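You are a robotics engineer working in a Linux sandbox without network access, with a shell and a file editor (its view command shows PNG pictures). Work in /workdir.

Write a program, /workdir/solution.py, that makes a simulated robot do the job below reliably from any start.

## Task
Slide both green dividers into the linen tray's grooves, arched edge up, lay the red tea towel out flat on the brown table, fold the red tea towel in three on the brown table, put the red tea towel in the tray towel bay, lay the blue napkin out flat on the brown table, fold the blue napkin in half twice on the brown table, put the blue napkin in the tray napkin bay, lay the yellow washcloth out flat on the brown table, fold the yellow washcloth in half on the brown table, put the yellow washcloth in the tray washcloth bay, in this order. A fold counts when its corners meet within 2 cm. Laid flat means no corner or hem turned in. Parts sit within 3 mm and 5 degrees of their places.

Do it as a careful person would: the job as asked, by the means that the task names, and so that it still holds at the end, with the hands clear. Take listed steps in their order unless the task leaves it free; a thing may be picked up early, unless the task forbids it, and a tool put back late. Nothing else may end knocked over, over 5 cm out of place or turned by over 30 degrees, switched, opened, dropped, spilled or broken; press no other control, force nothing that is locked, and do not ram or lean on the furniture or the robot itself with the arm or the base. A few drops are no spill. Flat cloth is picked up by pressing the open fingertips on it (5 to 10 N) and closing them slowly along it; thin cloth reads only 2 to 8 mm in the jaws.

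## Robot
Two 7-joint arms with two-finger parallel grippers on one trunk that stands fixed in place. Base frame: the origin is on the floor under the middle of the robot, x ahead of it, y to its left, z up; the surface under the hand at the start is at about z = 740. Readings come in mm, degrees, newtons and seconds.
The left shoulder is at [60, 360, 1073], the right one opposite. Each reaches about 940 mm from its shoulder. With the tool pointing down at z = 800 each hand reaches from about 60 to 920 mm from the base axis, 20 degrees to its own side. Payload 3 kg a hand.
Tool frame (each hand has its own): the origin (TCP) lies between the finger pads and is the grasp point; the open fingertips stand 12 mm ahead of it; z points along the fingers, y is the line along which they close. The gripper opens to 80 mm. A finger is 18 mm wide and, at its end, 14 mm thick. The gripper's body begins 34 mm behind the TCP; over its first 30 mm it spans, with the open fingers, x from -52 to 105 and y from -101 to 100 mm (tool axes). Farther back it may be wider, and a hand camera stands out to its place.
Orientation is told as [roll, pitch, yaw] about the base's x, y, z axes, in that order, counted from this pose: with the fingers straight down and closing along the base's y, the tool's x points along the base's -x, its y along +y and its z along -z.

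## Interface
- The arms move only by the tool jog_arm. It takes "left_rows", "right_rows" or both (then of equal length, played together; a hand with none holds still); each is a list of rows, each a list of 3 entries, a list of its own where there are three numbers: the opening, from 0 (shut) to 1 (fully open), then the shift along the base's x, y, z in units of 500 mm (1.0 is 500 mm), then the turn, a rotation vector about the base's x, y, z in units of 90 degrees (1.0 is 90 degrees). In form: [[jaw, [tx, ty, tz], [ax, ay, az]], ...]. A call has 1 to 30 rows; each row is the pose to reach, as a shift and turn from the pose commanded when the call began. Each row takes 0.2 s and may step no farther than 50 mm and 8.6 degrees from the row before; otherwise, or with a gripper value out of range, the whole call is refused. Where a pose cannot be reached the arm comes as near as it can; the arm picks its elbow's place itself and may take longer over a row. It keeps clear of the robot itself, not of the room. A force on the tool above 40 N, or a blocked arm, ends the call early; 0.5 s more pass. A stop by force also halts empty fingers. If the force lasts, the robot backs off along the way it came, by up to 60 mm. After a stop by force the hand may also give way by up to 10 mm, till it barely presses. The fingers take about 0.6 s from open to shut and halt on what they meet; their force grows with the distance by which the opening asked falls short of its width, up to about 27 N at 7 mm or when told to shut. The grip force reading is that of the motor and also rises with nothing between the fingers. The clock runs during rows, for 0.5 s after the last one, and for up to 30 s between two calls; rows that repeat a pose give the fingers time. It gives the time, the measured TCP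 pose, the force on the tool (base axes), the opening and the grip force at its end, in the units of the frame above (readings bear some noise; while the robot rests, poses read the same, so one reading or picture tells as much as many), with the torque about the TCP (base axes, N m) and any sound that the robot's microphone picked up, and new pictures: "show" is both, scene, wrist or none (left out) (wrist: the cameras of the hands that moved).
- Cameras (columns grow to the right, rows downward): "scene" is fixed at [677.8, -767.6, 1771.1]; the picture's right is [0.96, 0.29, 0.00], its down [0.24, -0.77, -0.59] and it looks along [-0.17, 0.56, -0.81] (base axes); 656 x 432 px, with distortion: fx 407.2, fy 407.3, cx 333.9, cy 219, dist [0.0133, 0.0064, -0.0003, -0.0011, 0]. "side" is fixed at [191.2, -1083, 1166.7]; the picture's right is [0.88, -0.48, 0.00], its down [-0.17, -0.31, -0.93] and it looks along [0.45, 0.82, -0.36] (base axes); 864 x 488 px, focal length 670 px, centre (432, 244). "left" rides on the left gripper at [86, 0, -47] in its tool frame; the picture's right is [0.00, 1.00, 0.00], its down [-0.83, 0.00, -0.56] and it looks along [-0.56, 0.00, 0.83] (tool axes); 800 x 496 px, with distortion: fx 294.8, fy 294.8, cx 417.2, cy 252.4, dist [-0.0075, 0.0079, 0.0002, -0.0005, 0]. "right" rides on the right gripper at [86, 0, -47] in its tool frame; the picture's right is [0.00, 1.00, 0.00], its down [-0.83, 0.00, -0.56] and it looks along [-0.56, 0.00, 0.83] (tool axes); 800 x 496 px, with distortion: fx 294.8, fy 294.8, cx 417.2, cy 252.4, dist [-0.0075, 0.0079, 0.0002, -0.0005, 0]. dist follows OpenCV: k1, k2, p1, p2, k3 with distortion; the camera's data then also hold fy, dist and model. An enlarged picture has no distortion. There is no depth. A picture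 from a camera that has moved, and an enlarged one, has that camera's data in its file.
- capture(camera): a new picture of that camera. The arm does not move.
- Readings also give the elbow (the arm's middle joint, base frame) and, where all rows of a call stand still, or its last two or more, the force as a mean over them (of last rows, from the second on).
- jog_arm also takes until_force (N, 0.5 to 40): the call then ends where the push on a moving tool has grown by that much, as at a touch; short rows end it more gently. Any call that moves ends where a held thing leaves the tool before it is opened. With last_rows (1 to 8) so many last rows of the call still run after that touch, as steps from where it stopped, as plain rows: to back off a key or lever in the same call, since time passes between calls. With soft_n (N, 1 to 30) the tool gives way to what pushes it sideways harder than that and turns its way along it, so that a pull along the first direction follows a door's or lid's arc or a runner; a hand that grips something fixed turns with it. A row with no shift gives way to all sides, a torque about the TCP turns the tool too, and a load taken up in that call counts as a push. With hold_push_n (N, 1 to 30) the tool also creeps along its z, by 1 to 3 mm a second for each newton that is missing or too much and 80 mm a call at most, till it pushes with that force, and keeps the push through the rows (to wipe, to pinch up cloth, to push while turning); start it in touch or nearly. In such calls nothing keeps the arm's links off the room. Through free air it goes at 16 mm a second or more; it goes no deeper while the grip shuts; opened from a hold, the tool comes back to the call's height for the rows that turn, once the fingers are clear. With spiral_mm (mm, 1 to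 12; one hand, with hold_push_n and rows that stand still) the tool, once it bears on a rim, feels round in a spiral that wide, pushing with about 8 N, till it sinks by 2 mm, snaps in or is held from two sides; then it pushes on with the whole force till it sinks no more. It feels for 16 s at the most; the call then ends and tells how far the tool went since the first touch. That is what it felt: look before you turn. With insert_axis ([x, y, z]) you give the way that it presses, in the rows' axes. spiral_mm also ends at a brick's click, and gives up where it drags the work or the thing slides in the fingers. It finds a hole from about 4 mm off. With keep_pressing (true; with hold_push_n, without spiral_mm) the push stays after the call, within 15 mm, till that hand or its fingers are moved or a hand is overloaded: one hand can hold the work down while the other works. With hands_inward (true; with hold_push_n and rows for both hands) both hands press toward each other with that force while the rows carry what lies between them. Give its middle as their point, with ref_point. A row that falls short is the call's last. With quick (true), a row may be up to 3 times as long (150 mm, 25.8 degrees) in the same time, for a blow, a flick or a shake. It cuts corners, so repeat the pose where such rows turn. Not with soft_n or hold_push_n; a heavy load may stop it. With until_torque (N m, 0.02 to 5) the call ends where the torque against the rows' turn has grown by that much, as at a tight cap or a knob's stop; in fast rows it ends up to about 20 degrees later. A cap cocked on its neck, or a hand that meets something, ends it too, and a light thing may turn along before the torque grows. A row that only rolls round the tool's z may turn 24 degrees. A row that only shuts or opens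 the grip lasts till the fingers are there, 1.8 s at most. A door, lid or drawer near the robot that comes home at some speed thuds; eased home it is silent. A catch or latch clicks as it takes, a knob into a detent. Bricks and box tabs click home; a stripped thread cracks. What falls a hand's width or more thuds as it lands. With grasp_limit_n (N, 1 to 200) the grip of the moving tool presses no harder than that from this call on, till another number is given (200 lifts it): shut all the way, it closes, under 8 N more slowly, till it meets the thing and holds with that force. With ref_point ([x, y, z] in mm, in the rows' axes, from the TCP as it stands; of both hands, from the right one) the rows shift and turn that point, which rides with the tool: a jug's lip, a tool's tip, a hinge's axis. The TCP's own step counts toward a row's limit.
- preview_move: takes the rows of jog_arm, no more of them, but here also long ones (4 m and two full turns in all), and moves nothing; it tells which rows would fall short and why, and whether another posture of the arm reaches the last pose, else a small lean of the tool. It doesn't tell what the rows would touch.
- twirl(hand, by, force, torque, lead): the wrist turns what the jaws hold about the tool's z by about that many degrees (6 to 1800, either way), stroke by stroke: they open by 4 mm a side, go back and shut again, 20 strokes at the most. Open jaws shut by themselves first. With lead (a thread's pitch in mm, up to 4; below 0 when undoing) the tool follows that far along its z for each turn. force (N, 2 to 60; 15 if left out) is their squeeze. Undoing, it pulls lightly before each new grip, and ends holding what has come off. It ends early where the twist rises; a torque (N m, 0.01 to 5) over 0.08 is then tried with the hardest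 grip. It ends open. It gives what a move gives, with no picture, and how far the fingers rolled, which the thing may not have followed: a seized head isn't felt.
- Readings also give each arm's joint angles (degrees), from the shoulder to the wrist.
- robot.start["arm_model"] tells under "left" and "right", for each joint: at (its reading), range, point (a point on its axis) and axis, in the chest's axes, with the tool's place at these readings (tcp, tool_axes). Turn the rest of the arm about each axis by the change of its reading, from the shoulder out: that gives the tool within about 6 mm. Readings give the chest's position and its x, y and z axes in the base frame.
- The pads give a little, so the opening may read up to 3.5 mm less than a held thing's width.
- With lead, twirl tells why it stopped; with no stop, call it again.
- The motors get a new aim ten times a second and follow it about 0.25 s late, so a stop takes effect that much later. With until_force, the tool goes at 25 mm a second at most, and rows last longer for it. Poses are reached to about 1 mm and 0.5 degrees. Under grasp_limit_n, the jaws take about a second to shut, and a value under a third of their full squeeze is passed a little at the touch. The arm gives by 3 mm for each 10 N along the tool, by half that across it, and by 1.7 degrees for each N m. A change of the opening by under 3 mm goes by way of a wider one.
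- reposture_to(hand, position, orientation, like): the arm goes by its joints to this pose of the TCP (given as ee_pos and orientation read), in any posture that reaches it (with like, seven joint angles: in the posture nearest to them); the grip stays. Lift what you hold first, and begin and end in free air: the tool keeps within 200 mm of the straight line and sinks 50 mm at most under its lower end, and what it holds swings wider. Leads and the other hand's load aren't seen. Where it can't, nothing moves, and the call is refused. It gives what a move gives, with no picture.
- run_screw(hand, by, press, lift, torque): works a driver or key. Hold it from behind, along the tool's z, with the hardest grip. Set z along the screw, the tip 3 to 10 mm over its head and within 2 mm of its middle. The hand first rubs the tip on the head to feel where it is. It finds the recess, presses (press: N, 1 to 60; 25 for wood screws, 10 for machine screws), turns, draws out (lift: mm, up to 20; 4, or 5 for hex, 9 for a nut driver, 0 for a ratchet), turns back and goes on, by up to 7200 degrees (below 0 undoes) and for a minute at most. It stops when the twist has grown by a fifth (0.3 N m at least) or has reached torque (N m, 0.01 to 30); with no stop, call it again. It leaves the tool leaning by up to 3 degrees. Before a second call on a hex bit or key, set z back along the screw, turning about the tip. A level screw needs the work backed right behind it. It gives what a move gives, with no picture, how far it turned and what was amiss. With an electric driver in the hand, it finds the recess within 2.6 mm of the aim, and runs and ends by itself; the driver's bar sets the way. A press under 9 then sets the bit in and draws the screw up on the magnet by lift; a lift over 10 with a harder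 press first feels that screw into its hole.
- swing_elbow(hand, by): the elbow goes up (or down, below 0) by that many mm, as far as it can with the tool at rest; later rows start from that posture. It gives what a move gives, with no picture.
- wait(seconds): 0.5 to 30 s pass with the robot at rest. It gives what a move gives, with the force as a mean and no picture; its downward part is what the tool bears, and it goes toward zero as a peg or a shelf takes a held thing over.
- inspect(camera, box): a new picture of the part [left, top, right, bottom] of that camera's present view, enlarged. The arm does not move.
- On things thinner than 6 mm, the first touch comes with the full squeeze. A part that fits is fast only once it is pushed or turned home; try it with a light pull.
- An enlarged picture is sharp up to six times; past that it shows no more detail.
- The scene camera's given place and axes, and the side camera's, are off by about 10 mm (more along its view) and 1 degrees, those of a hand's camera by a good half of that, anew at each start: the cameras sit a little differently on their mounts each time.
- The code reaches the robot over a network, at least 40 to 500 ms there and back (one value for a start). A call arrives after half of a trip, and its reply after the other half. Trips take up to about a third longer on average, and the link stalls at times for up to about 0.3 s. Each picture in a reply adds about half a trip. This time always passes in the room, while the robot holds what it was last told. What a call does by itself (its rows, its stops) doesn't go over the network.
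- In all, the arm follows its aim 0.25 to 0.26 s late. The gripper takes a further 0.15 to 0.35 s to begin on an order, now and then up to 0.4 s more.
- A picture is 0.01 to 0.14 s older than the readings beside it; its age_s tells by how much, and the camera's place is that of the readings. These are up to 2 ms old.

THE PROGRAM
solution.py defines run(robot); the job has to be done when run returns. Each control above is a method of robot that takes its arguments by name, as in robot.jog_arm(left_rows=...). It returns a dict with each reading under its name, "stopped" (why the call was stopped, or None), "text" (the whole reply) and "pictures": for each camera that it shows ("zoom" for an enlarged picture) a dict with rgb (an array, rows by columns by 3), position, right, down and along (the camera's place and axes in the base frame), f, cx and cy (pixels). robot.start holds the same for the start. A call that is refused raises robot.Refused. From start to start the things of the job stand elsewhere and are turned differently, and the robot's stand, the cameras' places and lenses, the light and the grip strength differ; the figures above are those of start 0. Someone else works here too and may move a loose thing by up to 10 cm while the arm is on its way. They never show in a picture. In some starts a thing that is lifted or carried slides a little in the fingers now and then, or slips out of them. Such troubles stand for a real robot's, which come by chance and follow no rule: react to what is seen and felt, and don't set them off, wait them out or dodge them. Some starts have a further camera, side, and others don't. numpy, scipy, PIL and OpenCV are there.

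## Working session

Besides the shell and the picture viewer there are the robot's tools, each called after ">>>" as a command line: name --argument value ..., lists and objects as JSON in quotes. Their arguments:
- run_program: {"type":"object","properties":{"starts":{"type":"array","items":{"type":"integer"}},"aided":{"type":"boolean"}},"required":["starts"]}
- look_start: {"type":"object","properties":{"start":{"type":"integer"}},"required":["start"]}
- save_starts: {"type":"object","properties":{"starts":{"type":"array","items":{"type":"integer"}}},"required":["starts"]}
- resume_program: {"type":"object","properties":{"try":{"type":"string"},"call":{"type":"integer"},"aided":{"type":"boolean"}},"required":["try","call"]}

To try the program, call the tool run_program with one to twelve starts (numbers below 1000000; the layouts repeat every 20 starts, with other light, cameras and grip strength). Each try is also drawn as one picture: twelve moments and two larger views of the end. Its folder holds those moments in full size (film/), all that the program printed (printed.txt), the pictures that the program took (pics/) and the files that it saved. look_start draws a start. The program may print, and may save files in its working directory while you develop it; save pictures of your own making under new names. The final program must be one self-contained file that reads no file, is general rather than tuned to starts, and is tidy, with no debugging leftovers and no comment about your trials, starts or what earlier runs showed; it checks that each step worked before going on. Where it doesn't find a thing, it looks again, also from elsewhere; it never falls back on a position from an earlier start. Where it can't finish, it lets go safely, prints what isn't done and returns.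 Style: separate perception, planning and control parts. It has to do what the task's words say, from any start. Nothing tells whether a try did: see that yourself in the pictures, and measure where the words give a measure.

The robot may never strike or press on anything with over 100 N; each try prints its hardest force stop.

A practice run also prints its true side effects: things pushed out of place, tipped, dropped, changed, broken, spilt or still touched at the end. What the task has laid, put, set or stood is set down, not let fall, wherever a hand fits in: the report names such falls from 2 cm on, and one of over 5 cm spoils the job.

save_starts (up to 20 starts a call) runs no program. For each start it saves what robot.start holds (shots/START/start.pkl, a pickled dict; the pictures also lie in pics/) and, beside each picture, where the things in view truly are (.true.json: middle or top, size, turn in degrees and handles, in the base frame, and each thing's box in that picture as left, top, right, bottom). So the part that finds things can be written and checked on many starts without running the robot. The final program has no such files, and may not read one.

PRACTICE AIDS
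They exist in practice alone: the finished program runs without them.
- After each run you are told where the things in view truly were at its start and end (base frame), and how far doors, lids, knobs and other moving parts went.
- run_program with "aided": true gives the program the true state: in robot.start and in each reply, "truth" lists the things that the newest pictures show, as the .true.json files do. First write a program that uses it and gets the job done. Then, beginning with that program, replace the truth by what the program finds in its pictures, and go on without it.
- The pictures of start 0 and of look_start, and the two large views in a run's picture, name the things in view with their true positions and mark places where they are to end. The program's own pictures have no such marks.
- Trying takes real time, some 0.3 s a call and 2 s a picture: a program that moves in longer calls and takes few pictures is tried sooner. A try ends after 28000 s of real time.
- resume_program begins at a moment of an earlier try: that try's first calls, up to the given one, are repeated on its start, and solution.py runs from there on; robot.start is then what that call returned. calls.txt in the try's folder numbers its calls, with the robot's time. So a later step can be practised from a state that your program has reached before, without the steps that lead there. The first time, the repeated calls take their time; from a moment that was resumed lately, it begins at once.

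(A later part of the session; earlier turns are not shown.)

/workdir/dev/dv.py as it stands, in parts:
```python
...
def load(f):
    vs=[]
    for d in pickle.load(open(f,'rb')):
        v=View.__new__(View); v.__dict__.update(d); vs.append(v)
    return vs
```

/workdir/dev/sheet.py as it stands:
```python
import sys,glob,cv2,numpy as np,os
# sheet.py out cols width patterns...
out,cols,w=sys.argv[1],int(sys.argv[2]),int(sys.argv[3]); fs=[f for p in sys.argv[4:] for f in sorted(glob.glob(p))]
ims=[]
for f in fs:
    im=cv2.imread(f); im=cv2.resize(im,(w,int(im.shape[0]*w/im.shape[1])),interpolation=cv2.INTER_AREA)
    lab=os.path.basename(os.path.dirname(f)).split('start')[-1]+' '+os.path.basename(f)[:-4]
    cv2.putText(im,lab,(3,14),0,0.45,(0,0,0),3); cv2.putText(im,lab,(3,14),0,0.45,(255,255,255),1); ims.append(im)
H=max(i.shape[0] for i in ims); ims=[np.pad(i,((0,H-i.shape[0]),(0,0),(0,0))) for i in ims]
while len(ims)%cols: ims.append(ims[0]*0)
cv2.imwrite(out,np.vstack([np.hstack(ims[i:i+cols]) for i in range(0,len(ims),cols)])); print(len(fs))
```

View /workdir/v/a.png

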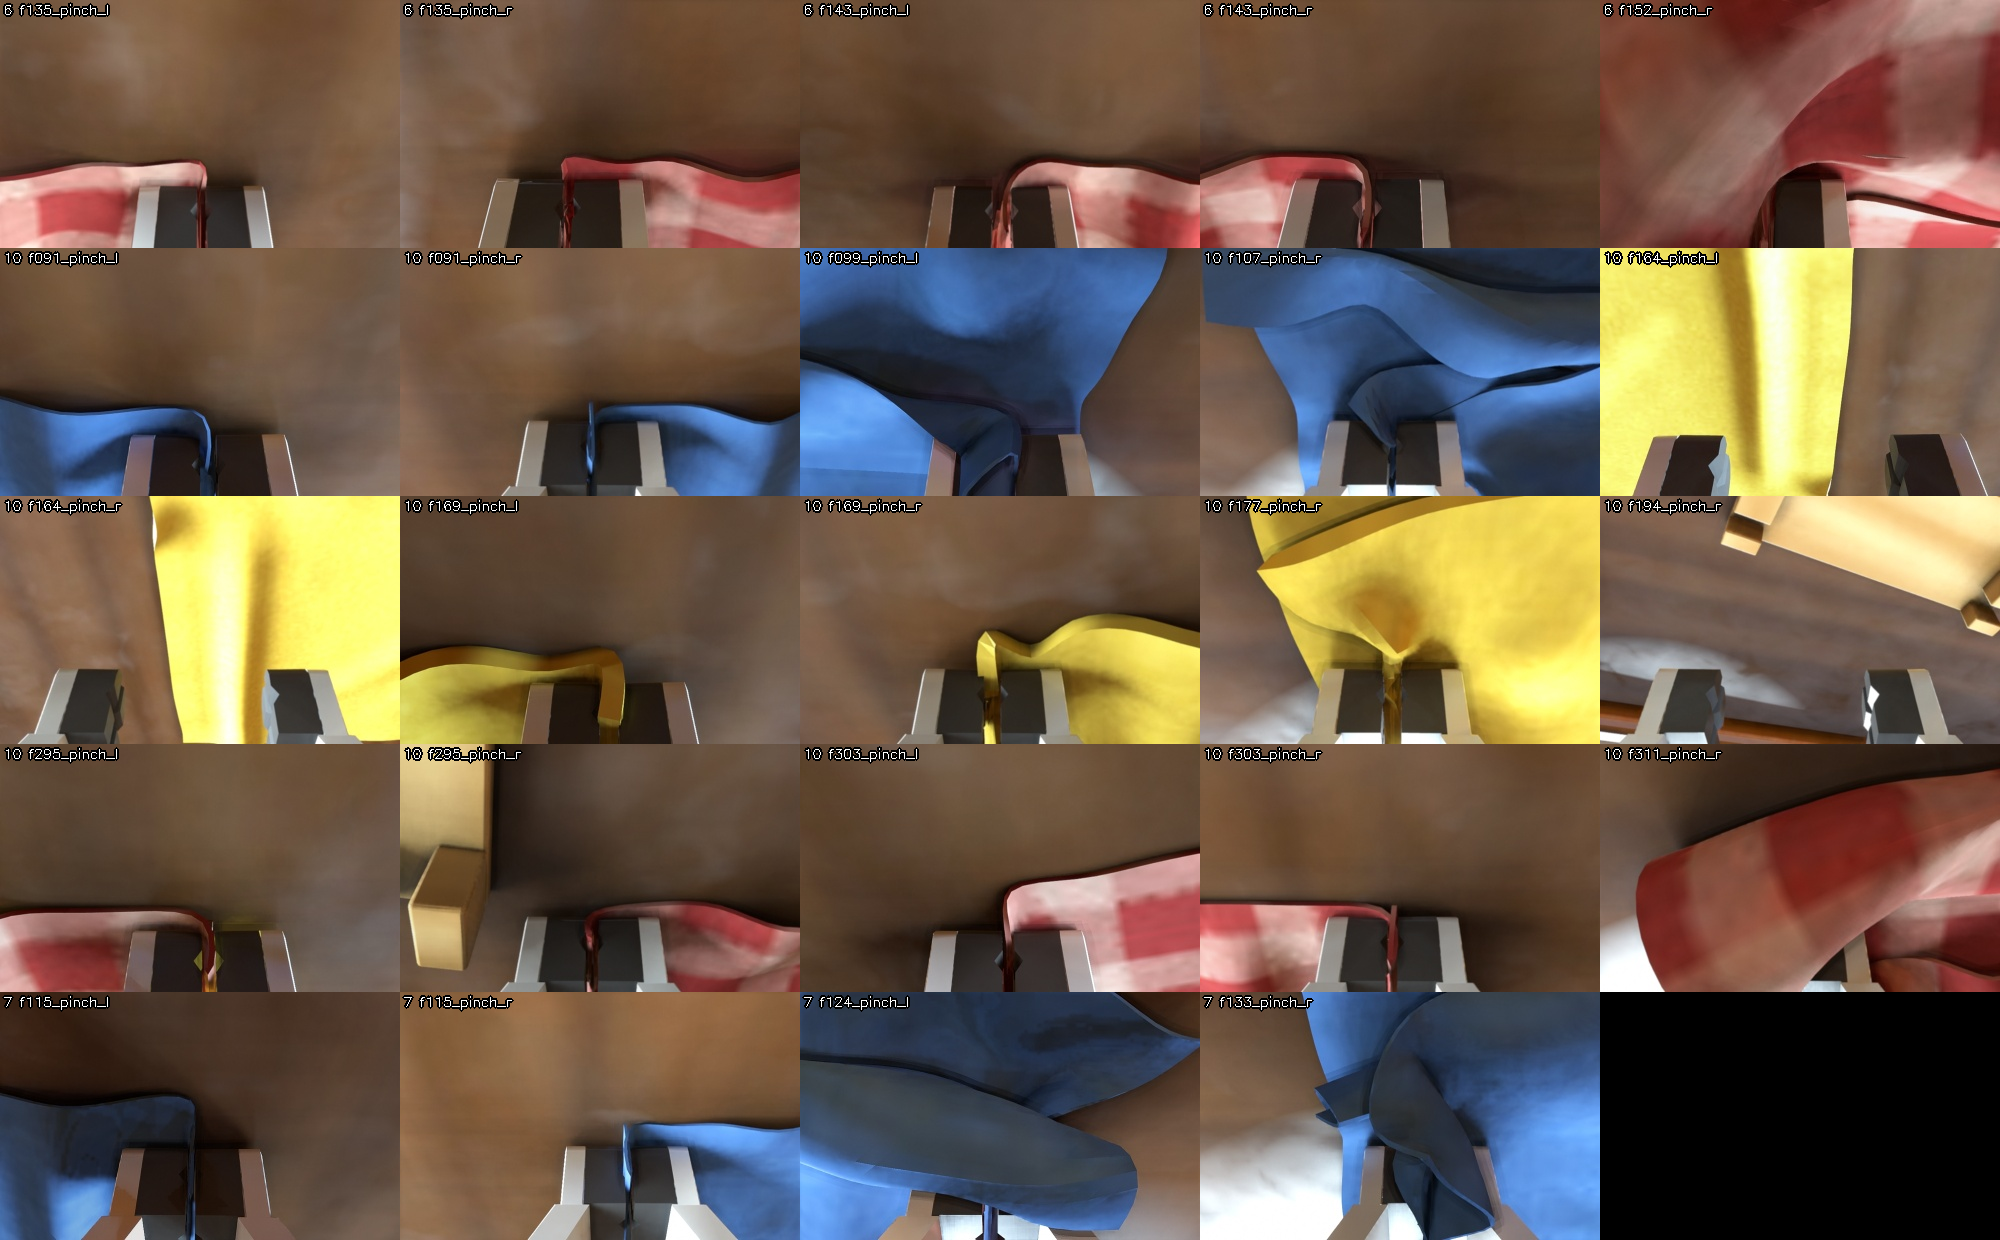

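View /workdir/v/b.png

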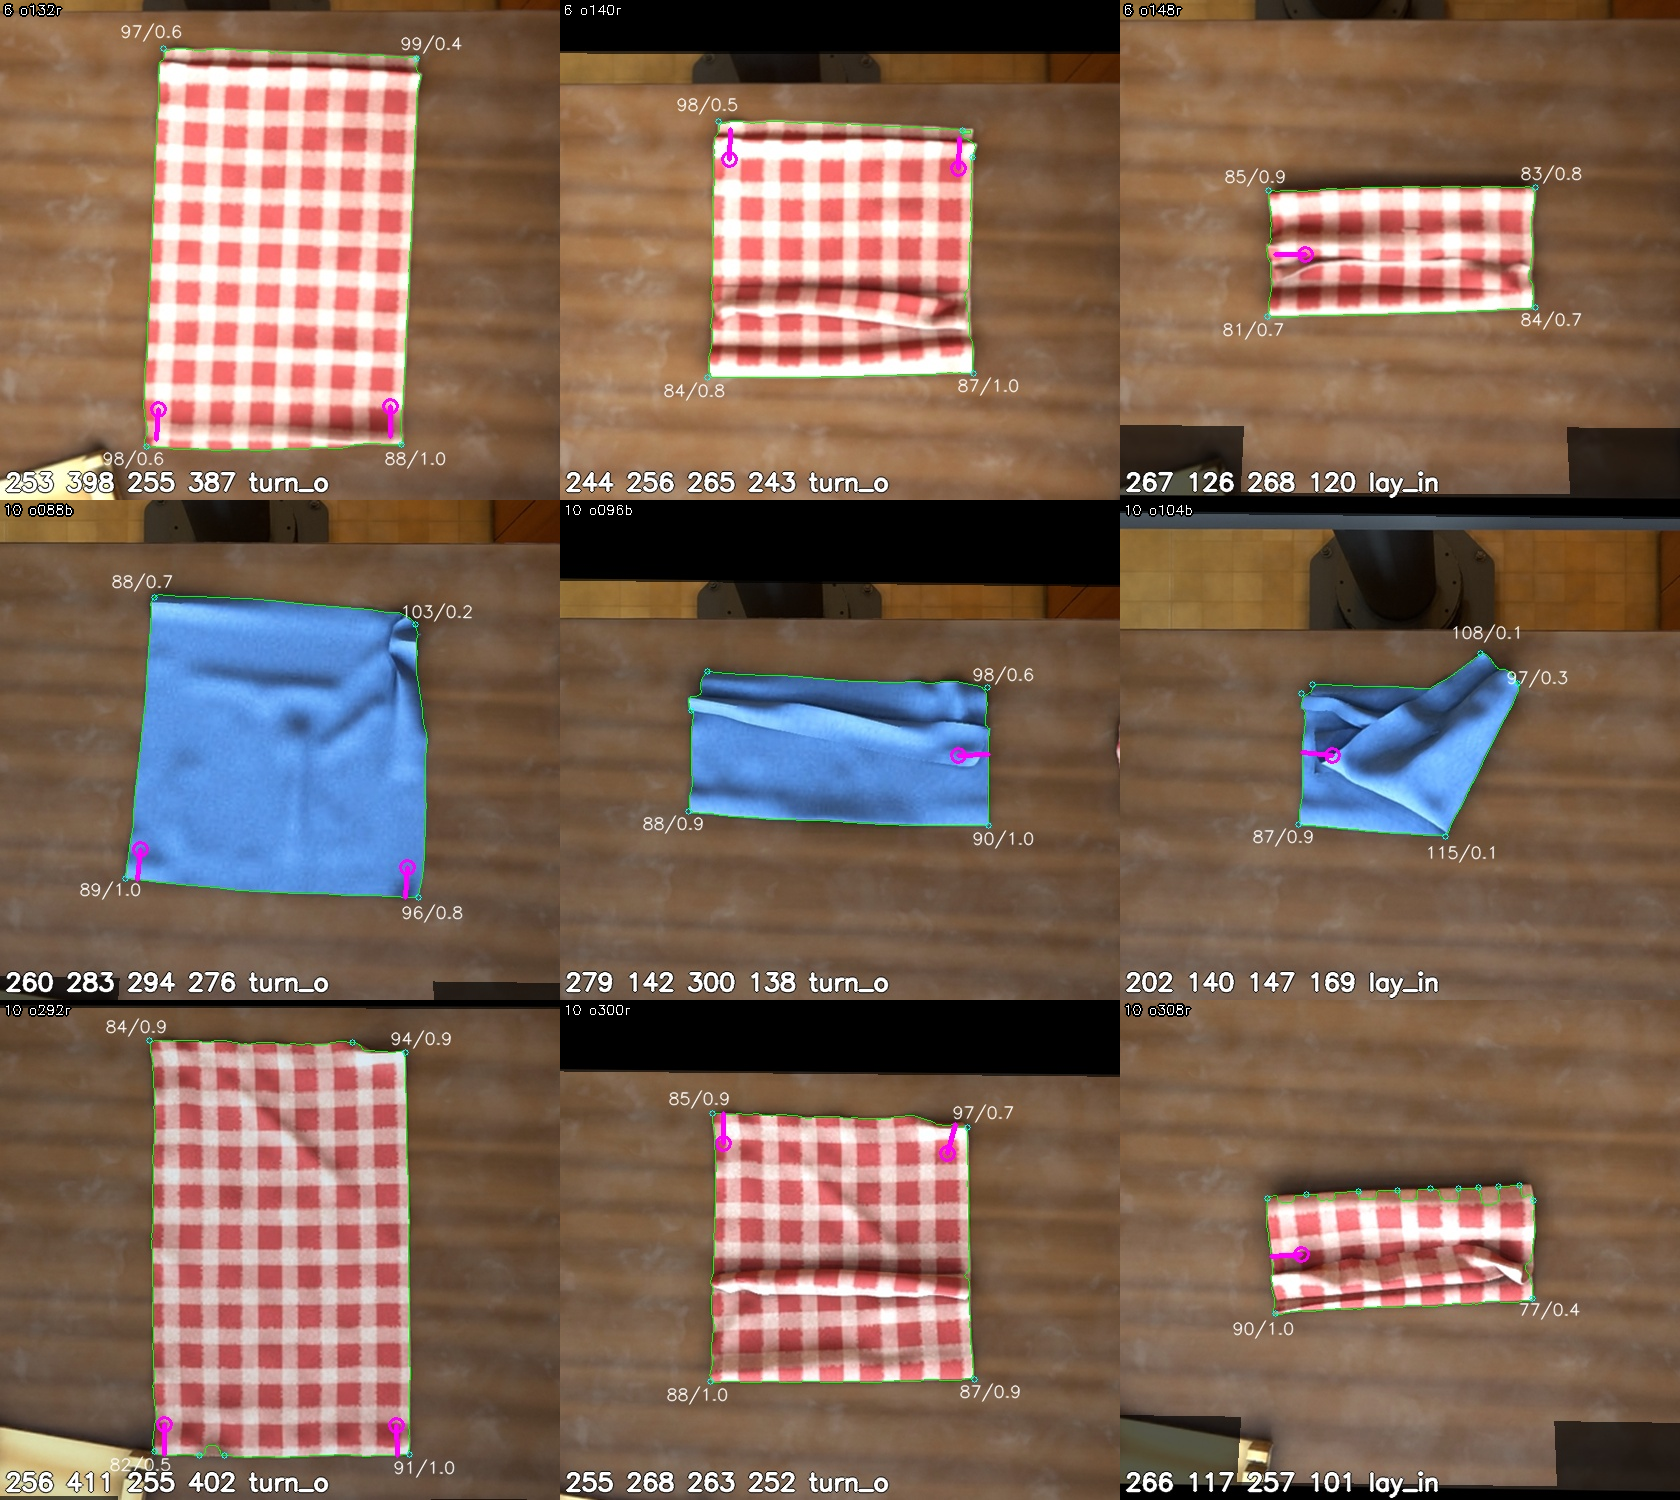

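```bash
cd /workdir && python3 dev/sheet.py v/a.png 6 320 runs/010_start*/b*r.jpg runs/010_start*/b*b.jpg runs/010_start6/s1*.jpg runs/010_start10/s3*.jpg runs/010_start7/s1[34]*.jpg; grep -h -B3 -A2 "unti" runs/010_start6/log.txt | grep spread | cut -c1-230 | sed -n 6,30p
```

```text
27
[89] let_go<spread t=225.3  l:[371.9,307.8,759.4][0.0,-0.3,-22.3] F[ 0.  -0.3  0.4] w35.8 r:[372.5,-40.8,760.0][0.0,0.2,155.7] F[-0.2 -0.5  0.2] w35.4
[95] pinch<spread t=248.8 hold inse  l:[512.2,119.8,753.8][0.2,0.0,-138.4] F[-1.2 -0.4  7.5] w2.6 r:[341.9,-6.8,754.5][0.3,-0.1,24.4] F[ 0.5 -1.2  5.5] w2.2
   PINCH spread True [2.6, 2.2]
[96] carry<spread t=254.5  l:[812.4,220.4,1197.9][34.4,-2.6,-86.3] F[-0.7 -0.1  0.1] w2.6 r:[813.9,19.2,1199.9][-34.6,-7.1,79.3] F[ 0.2 -0.7  0.6] w1.9
[97] spread<open_out t=256.2 unti STOP in row 5 (left hand): the force on the tool changed by as much as w l:[813.2,234.2,1200.3][34.9,-2.9,-85.8] F[-1.  -1.3  0.4] w2.6 r:[813.1,6.8,1200.3][-34.6,-7.3,79.9] F[-0.2  1.5  0. ] w1.9
[98] carry<spread t=261.9  l:[373.3,231.6,759.7][0.2,0.0,-85.7] F[ 0.8 -0.6  0.7] w2.6 r:[373.1,6.7,760.1][0.1,0.2,77.5] F[-1.3  0.4  0.5] w1.9
[99] let_go<spread t=263.1  l:[373.4,231.8,759.7][0.2,0.0,-85.7] F[-0.2  0.3 -0.1] w36.5 r:[373.1,6.8,760.2][0.0,0.2,77.5] F[ 0.2 -0.3  0.2] w36.0
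[105] pinch<spread t=286.7 hold inse  l:[722.9,226.6,754.0][0.1,0.1,-95.4] F[ 0.  -0.5  6.7] w2.5 r:[719.6,-5.4,753.9][-0.2,0.0,88.8] F[2.1 0.6 6. ] w2.5
   PINCH spread True [2.5, 2.5]
[106] carry<spread t=290.8  l:[822.3,229.4,1197.5][34.6,3.0,-94.5] F[-0.6  0.5  0.2] w2.5 r:[822.6,8.7,1197.0][-34.8,-0.3,89.6] F[-0.2  0.5 -0.2] w2.5
[107] spread<open_out t=292.3 unti STOP in row 5 (left hand): the force on the tool changed by as much as w l:[822.7,238.0,1198.3][34.6,2.7,-94.4] F[ 0.4 -2.   0.4] w2.5 r:[822.9,-0.1,1198.5][-34.8,-0.4,89.6] F[0.3 2.7 0.5] w2.5
[108] carry<spread t=297.5  l:[372.5,237.1,759.4][0.5,0.2,-94.9] F[-0.3  0.5 -0.1] w2.5 r:[372.1,2.7,759.2][0.0,0.1,89.4] F[0.  0.5 0.7] w2.5
[109] let_go<spread t=298.7  l:[372.6,237.2,759.5][0.1,0.1,-94.9] F[-0.8  0.1  0.6] w36.4 r:[372.3,2.8,759.3][-0.1,0.1,89.4] F[ 0.5 -0.8  0.6] w36.3
[115] pinch<spread t=325.9 hold inse  l:[721.4,239.4,753.8][0.1,0.1,-86.8] F[ 1.5 -0.5  7.5] w2.4 r:[715.2,11.1,754.1][-0.2,-0.1,76.3] F[1.4 0.9 7.5] w7.7
   PINCH spread True [2.4, 7.7]
[116] carry<spread t=329.8  l:[823.4,228.5,1197.5][34.7,-2.4,-86.2] F[-0.2 -0.3  0.2] w2.6 r:[822.6,10.2,1196.2][-34.1,-6.6,80.0] F[ 0.3  0.3 -1. ] w2.2
[117] spread<open_out t=331.5 unti STOP in row 5 (left hand): the force on the tool changed by as much as w l:[822.5,241.3,1199.0][34.7,-3.0,-85.8] F[-0.4 -2.1  0.3] w2.6 r:[822.3,-0.7,1198.1][-34.3,-7.0,80.2] F[ 0.   2.2 -0.1] w2
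[118] carry<spread t=336.9  l:[372.0,239.0,760.9][0.3,0.2,-85.5] F[-0.2  0.   0.1] w2.2 r:[372.5,-0.9,760.7][0.0,0.2,77.9] F[0.2 1.4 1.4] w2.2
[119] let_go<spread t=338.1  l:[371.8,239.0,760.8][0.3,0.2,-85.5] F[ 0.8 -1.  -0.4] w36.3 r:[372.6,-1.0,760.8][0.0,0.3,77.9] F[-1.4  0.8 -0.9] w36.0
[125] pinch<spread t=359.3 hold inse  l:[391.3,232.8,753.7][0.4,-0.3,-101.5] F[-0.9  0.3  7.5] w2.8 r:[382.0,13.9,753.9][0.0,-0.1,103.7] F[-1.5  1.2  5. ] w3.1
   PINCH spread True [2.8, 3.1]
[126] carry<spread t=365.5  l:[812.5,222.6,1198.6][34.4,5.3,-97.5] F[-1.1  0.   0.6] w2.8 r:[815.2,15.8,1198.5][-34.2,9.0,103.0] F[-0.1 -0.3 -0.2] w3.1
[127] spread<open_out t=367.1 unti STOP in row 5 (left hand): the force on the tool changed by as much as w l:[812.4,233.9,1199.4][34.3,5.3,-97.5] F[ 0.3 -1.9  0.2] w2.8 r:[813.8,4.0,1198.9][-34.2,8.9,103.0] F[ 0.1  2.  -0.5] w3.1
[128] carry<spread t=372.7  l:[374.9,233.3,760.2][0.2,0.0,-99.7] F[-0.4 -1.8  0.7] w2.8 r:[372.4,6.0,761.2][-0.1,0.2,106.1] F[-0.3  0.6 -0.1] w3.0
[129] let_go<spread t=373.9  l:[374.8,233.3,760.3][0.2,0.0,-99.2] F[-0.4  0.2 -0.2] w35.7 r:[372.6,6.0,761.2][0.4,0.2,106.1] F[0.6 0.  0.2] w35.8
```

View /workdir/v/a.png

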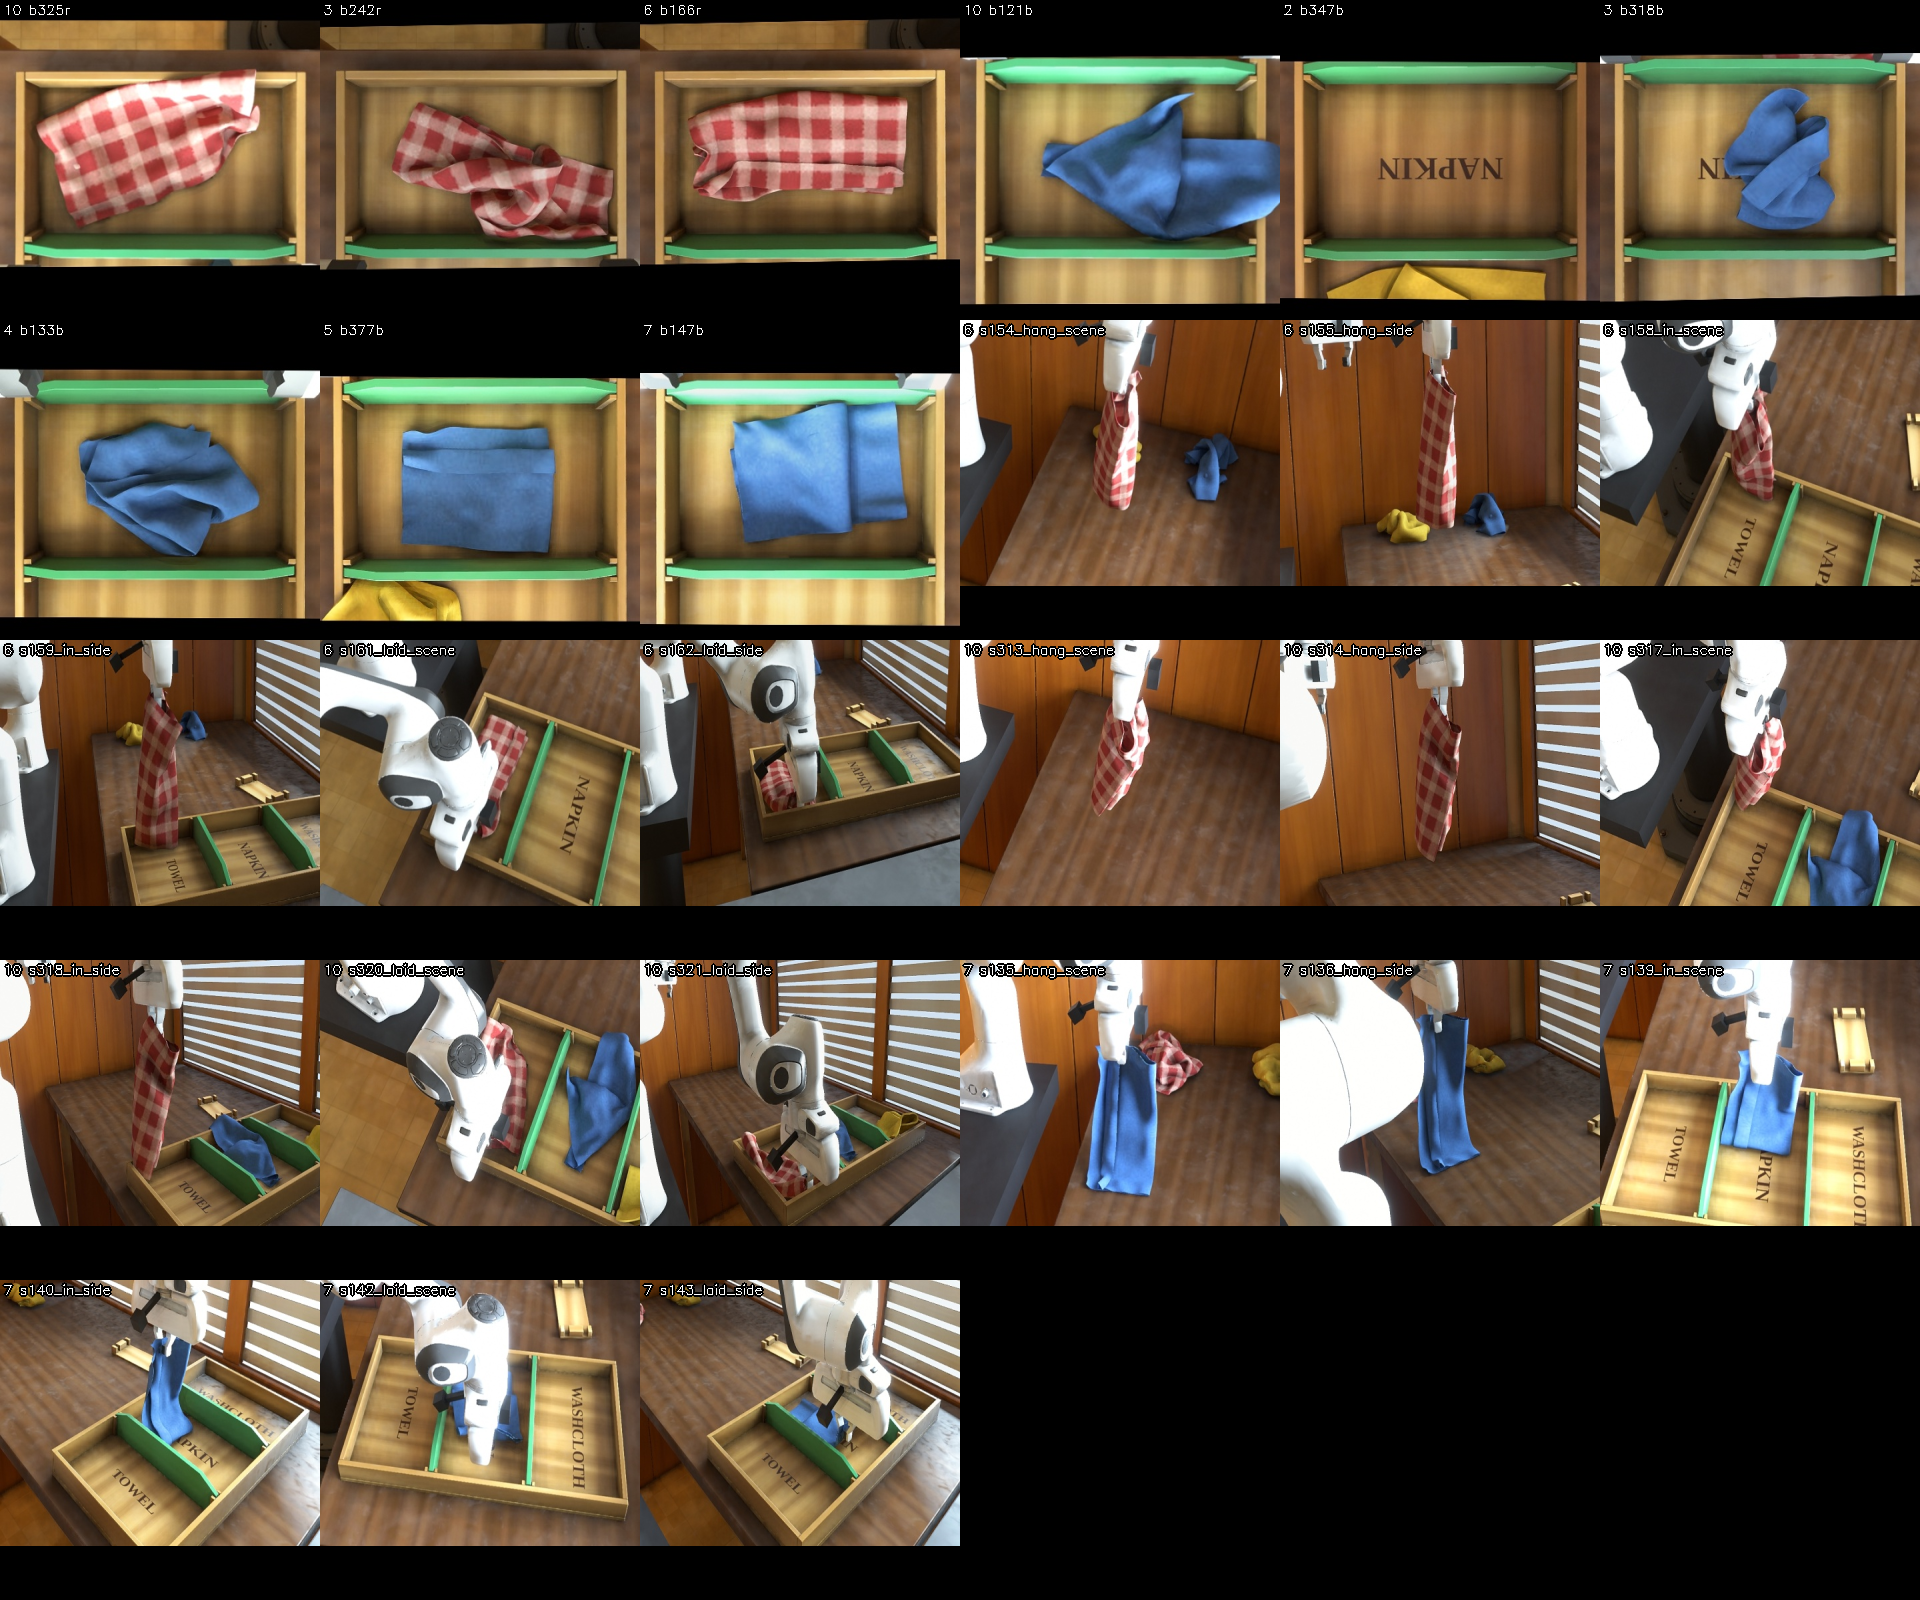

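```bash
cd /workdir && grep -n -B1 "reposture" runs/011_start1/log.txt | cut -c1-330 | head -50; head -5 runs/011_start0/log.txt | cut -c1-1200; python3 - <<'E'
import pickle
s=pickle.load(open('/workdir/shots/0/start.pkl','rb'))
print(s['arm_model'])
E
```

```text
1-[1] travel<work t=2.5  l:[581.5,130.0,1242.0][0.0,24.0,0.1] F[ 0.   0.2 -0.6] w79.8 J[13,22,11,61,6,119,26] E[245,301,1332] r:[296.9,-480.2,1089.5][-0.1,-0.2,45.1] F[ 0.2  0.4 -0.2] w79.9 J[0,-60,-22,160,-20,78,-52] E[-176,-390,1298]
2:[2] reposture<straighten t=4.1 hand posi orie like  l:[581.5,130.4,1242.1][0.0,24.0,0.1] F[0.4 0.1 0.5] w79.8 J[13,22,11,61,6,119,26] E[245,301,1332] r:[298.2,-480.6,1089.6][-0.1,-0.2,45.1] F[ 0.8  0.3 -0.2] w79.9 J[-27,-56,0,161,0,74,-72] E[-130,-264,1322]
--
11-[10] travel<work t=28.7  l:[581.8,128.9,1241.5][0.5,23.8,0.0] F[-1.   1.  -0.8] w79.5 J[2,24,27,60,0,119,29] E[253,318,1329]
12:[11] reposture<straighten t=30.3 hand posi orie like  l:[581.5,129.4,1241.6][0.3,23.9,-0.1] F[-1.   0.2  0.7] w79.5 J[20,22,1,60,9,120,23] E[246,294,1334] r:[298.3,-480.4,1089.9][-0.1,-0.2,45.1] F[-0.1  0.1  0.8] w79.9 J[-27,-56,0,161,0,74,-72] E[-130,-264,1322]
13-[12] travel<work t=35.6  l:[587.6,394.8,961.7][0.1,-0.2,-180.0] F[0.1 0.6 0.3] w39.3 J[5,5,-9,130,1,46,-185] E[171,364,1381] r:[353.4,394.2,962.2][7.1,-2.9,-0.2] F[ 0.3  0.5 -0.5] w40.1 J[-86,-67,122,51,54,75,52] E[105,-46,1157]
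14:   REFUSED reposture_to it found no way there; nothing moved
--
20-[17] let_go<carry t=43.0  l:[582.4,393.0,1019.3][0.0,0.0,-179.0] F[ 0.8  0.3 -0.9] w35.3 J[3,-1,-6,128,0,53,-182] E[141,362,1388] r:[358.4,387.5,996.5][7.9,-3.4,0.3] F[ 0.4 -0.1  0.2] w36.0 J[-84,-64,120,53,54,76,51] E[100,-54,1176] right hand out of reach, approached as far as the arm canrow 4 (row 4: the arm would meet the 
21:   REFUSED reposture_to it found no way there; nothing moved
22-[18] travel<work t=50.1  l:[581.4,130.7,1244.0][0.0,24.1,-0.2] F[ 0.3  1.1 -0.8] w80.3 J[-119,-46,96,56,49,134,0] E[248,200,1289] r:[299.5,-480.8,1090.2][0.0,0.2,45.3] F[ 0.1  1.2 -0.2] w80.1 J[-25,-55,-2,161,-2,74,-71] E[-131,-270,1322]
23:[19] reposture<straighten t=54.9 hand posi orie like  l:[581.4,130.3,1242.9][0.3,24.2,0.2] F[-0.5 -0.2  0.4] w80.3 J[19,22,2,60,9,120,24] E[244,292,1332] r:[299.1,-480.9,1090.6][0.0,0.2,45.3] F[ 0.  -0.6  0.2] w80.1 J[-25,-55,-2,161,-2,74,-71] E[-134,-273,1322]
--
29-[24] let_go<turn_over t=67.8  l:[515.7,237.9,952.1][0.2,-0.1,-90.1] F[-0.1  0.  -0.4] w36.0 J[4,-3,11,141,1,41,-76] E[125,340,1393] r:[516.1,2.9,953.0][0.2,-0.3,90.0] F[ 0.5 -0.3 -1.4] w36.0 J[7,16,33,119,-12,48,-44] E[213,-299,1357]
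30:[25] reposture<straighten t=69.6 hand posi orie like  l:[515.6,238.0,952.1][0.3,-0.1,-90.1] F[-0.5  0.1 -0.1] w36.0 J[4,-3,11,141,1,41,-76] E[125,340,1393] r:[516.6,3.0,953.6][0.3,-0.3,90.0] F[-0.7  0.4 -0.1] w36.0 J[38,14,0,118,1,48,-52] E[184,-267,1361]
31-[26] travel<work t=73.0  l:[581.3,128.1,1243.2][-0.3,24.1,-0.4] F[-0.6 -0.3 -0.1] w80.0 J[10,23,15,60,5,119,26] E[250,304,1333] r:[299.3,-479.9,1088.1][0.0,0.1,45.0] F[0.3 0.4 0.2] w79.4 J[0,-59,-22,160,-20,78,-52] E[-175,-392,1299]
32:[27] reposture<straighten t=74.6 hand posi orie like  l:[581.5,128.2,1243.0][-0.4,24.1,-0.4] F[ 0.6  0.9 -0.3] w80.0 J[10,23,15,60,5,119,26] E[250,304,1333] r:[300.1,-480.2,1088.9][-0.1,0.3,45.3] F[-0.4  0.1  0.2] w79.4 J[-26,-55,0,161,0,74,-72] E[-128,-267,1322]
33-[28] travel<work t=77.6  l:[354.1,237.3,962.7][-0.1,0.2,-90.1] F[-0.2 -0.5  0. ] w39.8 J[19,-32,4,167,3,45,-70] E[-33,387,1383] r:[351.3,0.1,959.8][0.1,-0.1,89.7] F[-0.3 -0.2  0.2] w39.5 J[-1,-8,52,142,9,43,-45] E[70,-294,1394]
34:[29] reposture<straighten t=79.9 hand posi orie like  l:[354.1,237.3,963.1][-0.1,0.1,-90.1] F[-0.4 -0.2 -0.8] w39.8 J[19,-32,4,167,3,45,-70] E[-33,387,1383] r:[352.1,0.9,960.5][0.0,-0.5,90.0] F[0.4 0.  0.4] w39.5 J[50,-5,1,142,1,42,-40] E[93,-317,1396]
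--
40-[34] travel<work t=92.7  l:[581.8,129.3,1241.7][-0.1,23.8,0.0] F[ 0.7 -0.6  0.3] w79.6 J[20,22,0,61,9,119,23] E[241,293,1333] r:[298.6,-480.7,1089.3][-0.4,0.0,45.4] F[ 0.  -0.6  0.6] w79.8 J[3,-61,-24,160,-22,79,-50] E[-179,-409,1294]
41:[35] reposture<straighten t=94.3 hand posi orie like  l:[581.9,129.4,1241.6][-0.1,23.8,-0.1] F[-0.2 -0.5 -0.3] w79.6 J[20,22,0,61,9,119,23] E[241,293,1333] r:[299.6,-480.3,1089.3][-0.4,0.1,45.5] F[-0.9  1.2 -0.2] w79.8 J[-27,-55,0,161,0,74,-72] E[-132,-265,1322]
42-[36] travel<work t=97.5  l:[301.4,481.5,1088.5][-0.1,0.2,-45.4] F[0.  0.4 0.6] w79.6 J[7,-61,-28,159,-24,80,-48] E[-176,428,1291] r:[409.5,0.6,963.3][0.0,-0.1,-0.3] F[-0.1 -1.2 -0.4] w40.3 J[-48,-20,92,134,27,49,27] E[47,-221,1367]
43:[37] reposture<straighten t=100.9 hand posi orie like  l:[301.1,481.7,1088.6][-0.1,0.2,-45.3] F[ 0.3 -0.6  0.4] w79.6 J[7,-61,-27,159,-24,80,-48] E[-176,427,1288] r:[408.9,1.0,962.5][0.1,0.1,-0.3] F[-0.3  0.  -0.2] w40.3 J[30,1,16,135,0,44,46] E[122,-297,1388]
44:[38] reposture<straighten t=102.6 hand posi orie like  l:[300.6,480.7,1089.0][0.3,0.2,-45.4] F[-0.2 -0.3  0.1] w79.6 J[-26,-55,0,161,0,74,-72] E[-129,267,1321] r:[408.8,0.8,962.7][0.1,0.1,-0.3] F[ 0.6  0.  -0.3] w40.3 J[30,1,16,135,0,44,46] E[119,-297,1389]
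--
53-[46] travel<work t=127.7  l:[581.5,128.9,1242.2][-0.4,24.0,0.3] F[0.3 0.9 0.1] w79.6 J[-10,27,45,61,-6,119,34] E[265,335,1330] r:[299.5,-481.8,1090.5][0.2,-0.2,45.1] F[-0.3  0.3 -0.3] w80.0 J[-9,-57,-15,160,-13,76,-59] E[-159,-348,1313]
54:[47] reposture<straighten t=129.8 hand posi orie like  l:[581.5,129.5,1242.1][-0.2,24.0,0.4] F[ 0.1  0.  -0.6] w79.6 J[20,22,1,61,9,119,24] E[242,297,1334] r:[299.9,-482.0,1090.8][0.2,-0.1,45.1] F[0.  0.9 0.1] w80.0 J[-9,-57,-15,160,-13,76,-59] E[-159,-348,1313]
--
64-[56] travel<work t=163.7  l:[587.5,394.3,962.5][0.0,-0.2,-179.9] F[ 0.   1.  -0.3] w39.6 J[44,8,-48,129,8,46,-189] E[168,334,1377] r:[358.3,395.5,959.9][7.4,-2.7,-0.1] F[-0.4  0.6  0. ] w39.9 J[59,56,18,52,-16,66,74] E[194,-82,1187]
65:[57] reposture<straighten t=165.9 hand posi orie like  l:[587.4,394.4,962.5][-0.2,-0.2,-179.9] F[-0.5 -0.5  0.5] w39.6 J[-2,5,-1,130,0,46,-184] E[170,365,1378] r:[358.0,395.7,959.9][7.4,-2.7,-0.1] F[-0.3  0.3 -0.6] w39.9 J[59,56,18,52,-16,66,74] E[195,-83,1182]
--
71-[62] let_go<carry t=175.8  l:[583.0,395.5,1017.3][0.1,0.1,-179.0] F[ 0.6 -0.1 -0.5] w35.8 J[89,7,-94,128,9,53,-190] E[141,327,1388] r:[352.7,389.1,1005.3][7.7,-3.5,0.3] F[ 1.   0.2 -0.2] w35.9 J[59,51,17,55,-15,68,74] E[190,-94,1211] right hand out of reach, approached as far as the arm canrow 4 (row 4: the arm would meet the
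72:[63] reposture<straighten t=179.3 hand posi orie like  l:[583.3,395.3,1017.4][0.3,-0.1,-179.3] F[ 0.4  0.  -0.1] w35.8 J[37,0,-41,127,0,53,-183] E[139,369,1390] r:[352.8,388.7,1005.1][7.7,-3.5,0.3] F[-0.9  1.2  0. ] w35.9 J[59,51,17,55,-15,68,74] E[190,-94,1211]
--
74-[65] travel<work t=184.3  l:[582.8,371.1,1038.4][0.0,2.4,-162.9] F[-0.3 -0.4 -1.2] w79.0 J[-77,-12,74,128,13,54,-174] E[128,299,1389]
75:[66] reposture<travel t=189.7 hand posi orie like  l:[581.5,130.1,1242.4][0.0,24.2,0.2] F[1.  0.  0.2] w79.0 J[18,22,4,60,8,120,24] E[249,296,1336] r:[349.0,331.4,1011.4][7.4,-3.1,3.4] F[ 0.6 -0.1 -0.7] w79.8 J[53,36,19,79,-13,59,70] E[188,-143,1279]
76-[67] travel<work t=190.5  r:[349.0,331.4,1011.4][7.4,-3.1,3.4] F[-0.3 -0.5  1.6] w79.8 J[53,36,19,79,-13,59,70] E[188,-143,1279]
77:[68] reposture<travel t=194.6 hand posi orie like  l:[581.5,130.2,1242.2][0.0,24.2,0.2] F[ 0.1 -0.4  0.7] w79.0 J[18,22,4,60,8,120,24] E[249,296,1336] r:[299.9,-480.5,1089.5][-0.2,0.0,44.8] F[-0.6 -0.1  0. ] w79.8 J[-27,-55,0,161,0,74,-71] E[-128,-266,1320]
--
79-[70] travel<work t=199.4  l:[749.3,236.6,962.5][-0.1,-0.2,-90.1] F[0.6 1.  0.5] w39.4 J[4,33,8,88,-5,60,-77] E[299,332,1295] r:[746.3,4.9,960.7][0.1,-0.1,90.0] F[0.1 0.  1. ] w39.8 J[14,54,25,55,-21,74,-54] E[341,-250,1198]
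80:[71] reposture<straighten t=200.9 hand posi orie like  l:[749.4,237.5,961.6][-0.1,0.0,-90.1] F[-0.9 -0.4  0. ] w39.4 J[4,33,8,88,-5,60,-77] E[299,332,1295] r:[747.3,4.1,961.5][0.3,0.0,90.0] F[-0.1  0.   0.3] w39.8 J[27,52,1,55,-1,73,-62] E[326,-222,1204]
--
94-[83] travel<work t=233.1  l:[299.3,483.0,1089.0][0.1,-0.1,-45.1] F[0.4 1.7 0.6] w80.1 J[6,-62,-27,160,-24,80,-48] E[-181,424,1287] r:[408.0,2.6,961.8][-0.2,0.2,-0.1] F[ 0.6 -0.1  0. ] w40.3 J[8,1,38,135,-1,44,47] E[124,-296,1389]
95:[84] reposture<straighten t=234.9 hand posi orie like  l:[299.7,483.0,1089.1][0.1,0.1,-45.1] F[ 0.2 -0.1  0.1] w80.1 J[6,-62,-27,160,-24,80,-48] E[-178,423,1288] r:[407.8,1.6,962.0][0.2,0.1,0.1] F[-0.4  0.1 -0.4] w40.3 J[33,1,13,135,0,44,46] E[120,-298,1384]
96:[85] reposture<straighten t=236.7 hand posi orie like  l:[299.8,481.6,1089.9][0.0,-0.1,-45.3] F[ 1.1  0.  -0.3] w80.1 J[-27,-55,0,161,0,74,-72] E[-126,262,1321] r:[407.9,1.7,962.0][0.2,0.0,0.0] F[ 0.2 -0.2 -0.4] w40.3 J[33,1,13,135,0,44,46] E[120,-298,1384]
{'stopped': None, 'text': 'every row is in reach', 'every row is in reach': '', 'truth': [{'name': 'tray divider', 'centre': [779.0, -143.0, 771.0], 'size': [10.0, 292.0, 52.0], 'yaw': 1.0, 'tilt': 0, 'foot_top_z': [745.0, 797.0]}, {'name': 'tray divider', 'centre': [827.0, -142.0, 771.0], 'size': [10.0, 292.0, 52.0], 'yaw': 1.0, 'tilt': 0, 'foot_top_z': [745.0, 797.0]}, {'name': 'red tea towel', 'centre': [449.0, 341.0, 761.0], 'corners': [[400.0, 239.0, 753.0], [491.0, 260.0, 741.0], [467.0, 422.0, 741.0], [400.0, 454.0, 747.0]], 'top_z': 804.0}, {'name': 'brown table', 'top': [655.0, -60.0, 740.0], 'size': [1370.0, 700.0], 'yaw': 90.0}, {'name': 'tray towel bay', 'top': [434.0, -480.0, 748.0], 'size': [290.0, 175.0], 'yaw': 90.0}, {'name': 'blue napkin', 'centre': [675.0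, 374.0, 756.0], 'corners': [[594.0, 247.0, 741.0], [720.0, 255.0, 745.0], [741.0, 446.0, 750.0], [629.0, 450.0, 770.0]], 'top_z': 791.0}, {'name': 'tray napkin bay', 'top': [625.0, -480.0, 748.0], 'size': [290.0, 184.0], 'yaw': 90.0}, {'name': 'yellow washcloth', 'centre': [716.0, 123.0, 758.0], 'corners': [[634.0, 149.0, 743.0], [679.0, 44.0, 743.0], [822.0, 59.0, 756.0], [725.0, 230.0, 763.0]], 'top_z': 796.0}
{'stopped': None, 'text': 'left hand would fall short: row 2, 3 (row 2: joint 1 at its end (1 is at the shoulder); short by 90.0 mm and 0.0 degrees; no clear posture reaches the last pose from here)', 'left hand would fall short': 'row 2, 3 (row 2: joint 1 at its end (1 is at the shoulder); short by 90.0 mm and 0.0 degrees; no clear posture reaches the last pose from here)', 'truth': [{'name': 'tray divider', 'centre': [779.0, -143.0, 771.0], 'size': [10.0, 292.0, 52.0], 'yaw': 1.0, 'tilt': 0, 'foot_top_z': [745.0, 797.0]}, {'name': 'tray divider', 'centre': [827.0, -142.0, 771.0], 'size': [10.0, 292.0, 52.0], 'yaw': 1.0, 'tilt': 0, 'foot_top_z': [745.0, 797.0]}, {'name': 'red tea towel', 'centre': [449.0, 341.0, 761.0], 'corners': [[400.0, 239.0, 753.0], [491.0, 260.0, 741.0], [467.0, 422.0, 741.0], [400.0, 454.0, 747.0]], 'top_z': 804.0}, {'name': 'brown table', 'top': [655.0, -60.0, 740.0], 'size': [1370.0, 700.0], 'yaw': 90.0}, {'name': 'tray towel bay', 'top': [434.0, -480.0, 748.0], 'size': [290.0, 175.0], 'yaw': 90.0}, {'name': 'blue napkin', 'centre': [675.0, 374.0, 756.0], 'corners': [[594.0, 247.0, 741.0], [720.0, 255.0, 745.0], [741.0, 446.0, 750.0], [629.0, 450.0, 770.0
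[1] travel<work t=3.0  l:[584.6,130.0,1243.6][0.1,23.9,0.0] F[0.5 1.1 0.3] w79.8 J[12,23,11,59,6,120,26] E[253,302,1331] r:[299.9,-482.2,1086.9][0.2,-0.1,45.1] F[-1.4  0.5  0.7] w80.0 J[1,-59,-24,160,-20,78,-52] E[-174,-399,1300]
[2] travel<work t=5.6  l:[409.8,389.9,957.2][-0.3,0.0,45.2] F[-1.  -0.4 -1.3] w40.1 J[-6,-24,1,162,1,42,39] E[5,352,1396]
[3] pinch<trail t=7.4  l:[408.1,389.6,846.0][0.1,0.1,45.0] F[-0.3  0.1 -0.5] w40.1 J[-7,-3,2,165,0,18,40] E[126,365,1395]
{'left': {'at': [7.27, -3.64, 7.22, 120.55, 0.51, 63.07, 14.26], 'range': [[-164.0, 164.0], [-99.0, 99.0], [-164.0, 164.0], [6.0, 174.0], [-164.0, 164.0], [-33.0, 179.0], [-209.0, 119.0]], 'point': [[60.0, 360.0, 0.0], [60.0, 360.0, 0.0], [40.1, 362.5, 315.4], [119.8, 341.9, 320.6], [487.7, 247.8, 220.2], [487.7, 247.8, 220.2], [573.0, 226.1, 113.2]], 'axis': [[0.0, 0.0, -1.0], [0.1265, 0.992, 0.0], [0.063, -0.008, -0.998], [0.2499, 0.9682, 0.008], [-0.8641, 0.2193, 0.453], [0.246, 0.9693, 0.0], [0.0, 0.0, 1.0]], 'slides': [False, False, False, False, False, False, False], 'tcp': [573.0, 226.1, 13.2], 'tool_axes': [[-1.0, -0.0004, 0.0], [-0.0004, 1.0, 0.0], [0.0, 0.0, -1.0]]}, 'right': {'at': [15.58, -5.97, 5.4, 131.23, 0.69, 54.72, 20.53], 'range': [[-164.0, 164.0], [-99.0, 99.0], [-164.0, 164.0], [6.0, 174.0], [-164.0, 164.0], [-33.0, 179.0], [-209.0, 119.0]], 'point': [[60.0, -360.0, 0.0], [60.0, -360.0, 0.0], [28.3, -368.8, 314.3], [104.9, -339.4, 322.8], [442.7, -211.7, 168.4], [442.7, -211.7, 168.4], [525.1, -180.8, 61.4]], 'axis': [[0.0, 0.0, 1.0], [-0.2686, 0.9633, 0.0], [-0.1002, -0.0279, 0.9946], [-0.3576, 0.9338, -0.0098], [0.7643, 0.2866, -0.5776], [-0.3511, 0.9363, 0.0], [0.0, 0.0, -1.0]], 'slides': [False, False, False, False, False, False, False], 'tcp': [525.1, -180.8, -38.6], 'tool_axes':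 [[-1.0, -0.0004, 0.0], [-0.0004, 1.0, 0.0], [0.0, 0.0, -1.0]]}}
```

```bash
cd /workdir && python3 dev/sheet.py v/a.png 4 480 $(ls runs/010_start7/o*b.jpg | tail -3) $(ls runs/010_start2/o*b.jpg | tail -5) runs/010_start6/o102r.jpg runs/010_start6/o112r.jpg runs/010_start6/o122r.jpg $(ls runs/010_start3/o*b.jpg | tail -4|head -1)
```

```text
12
```

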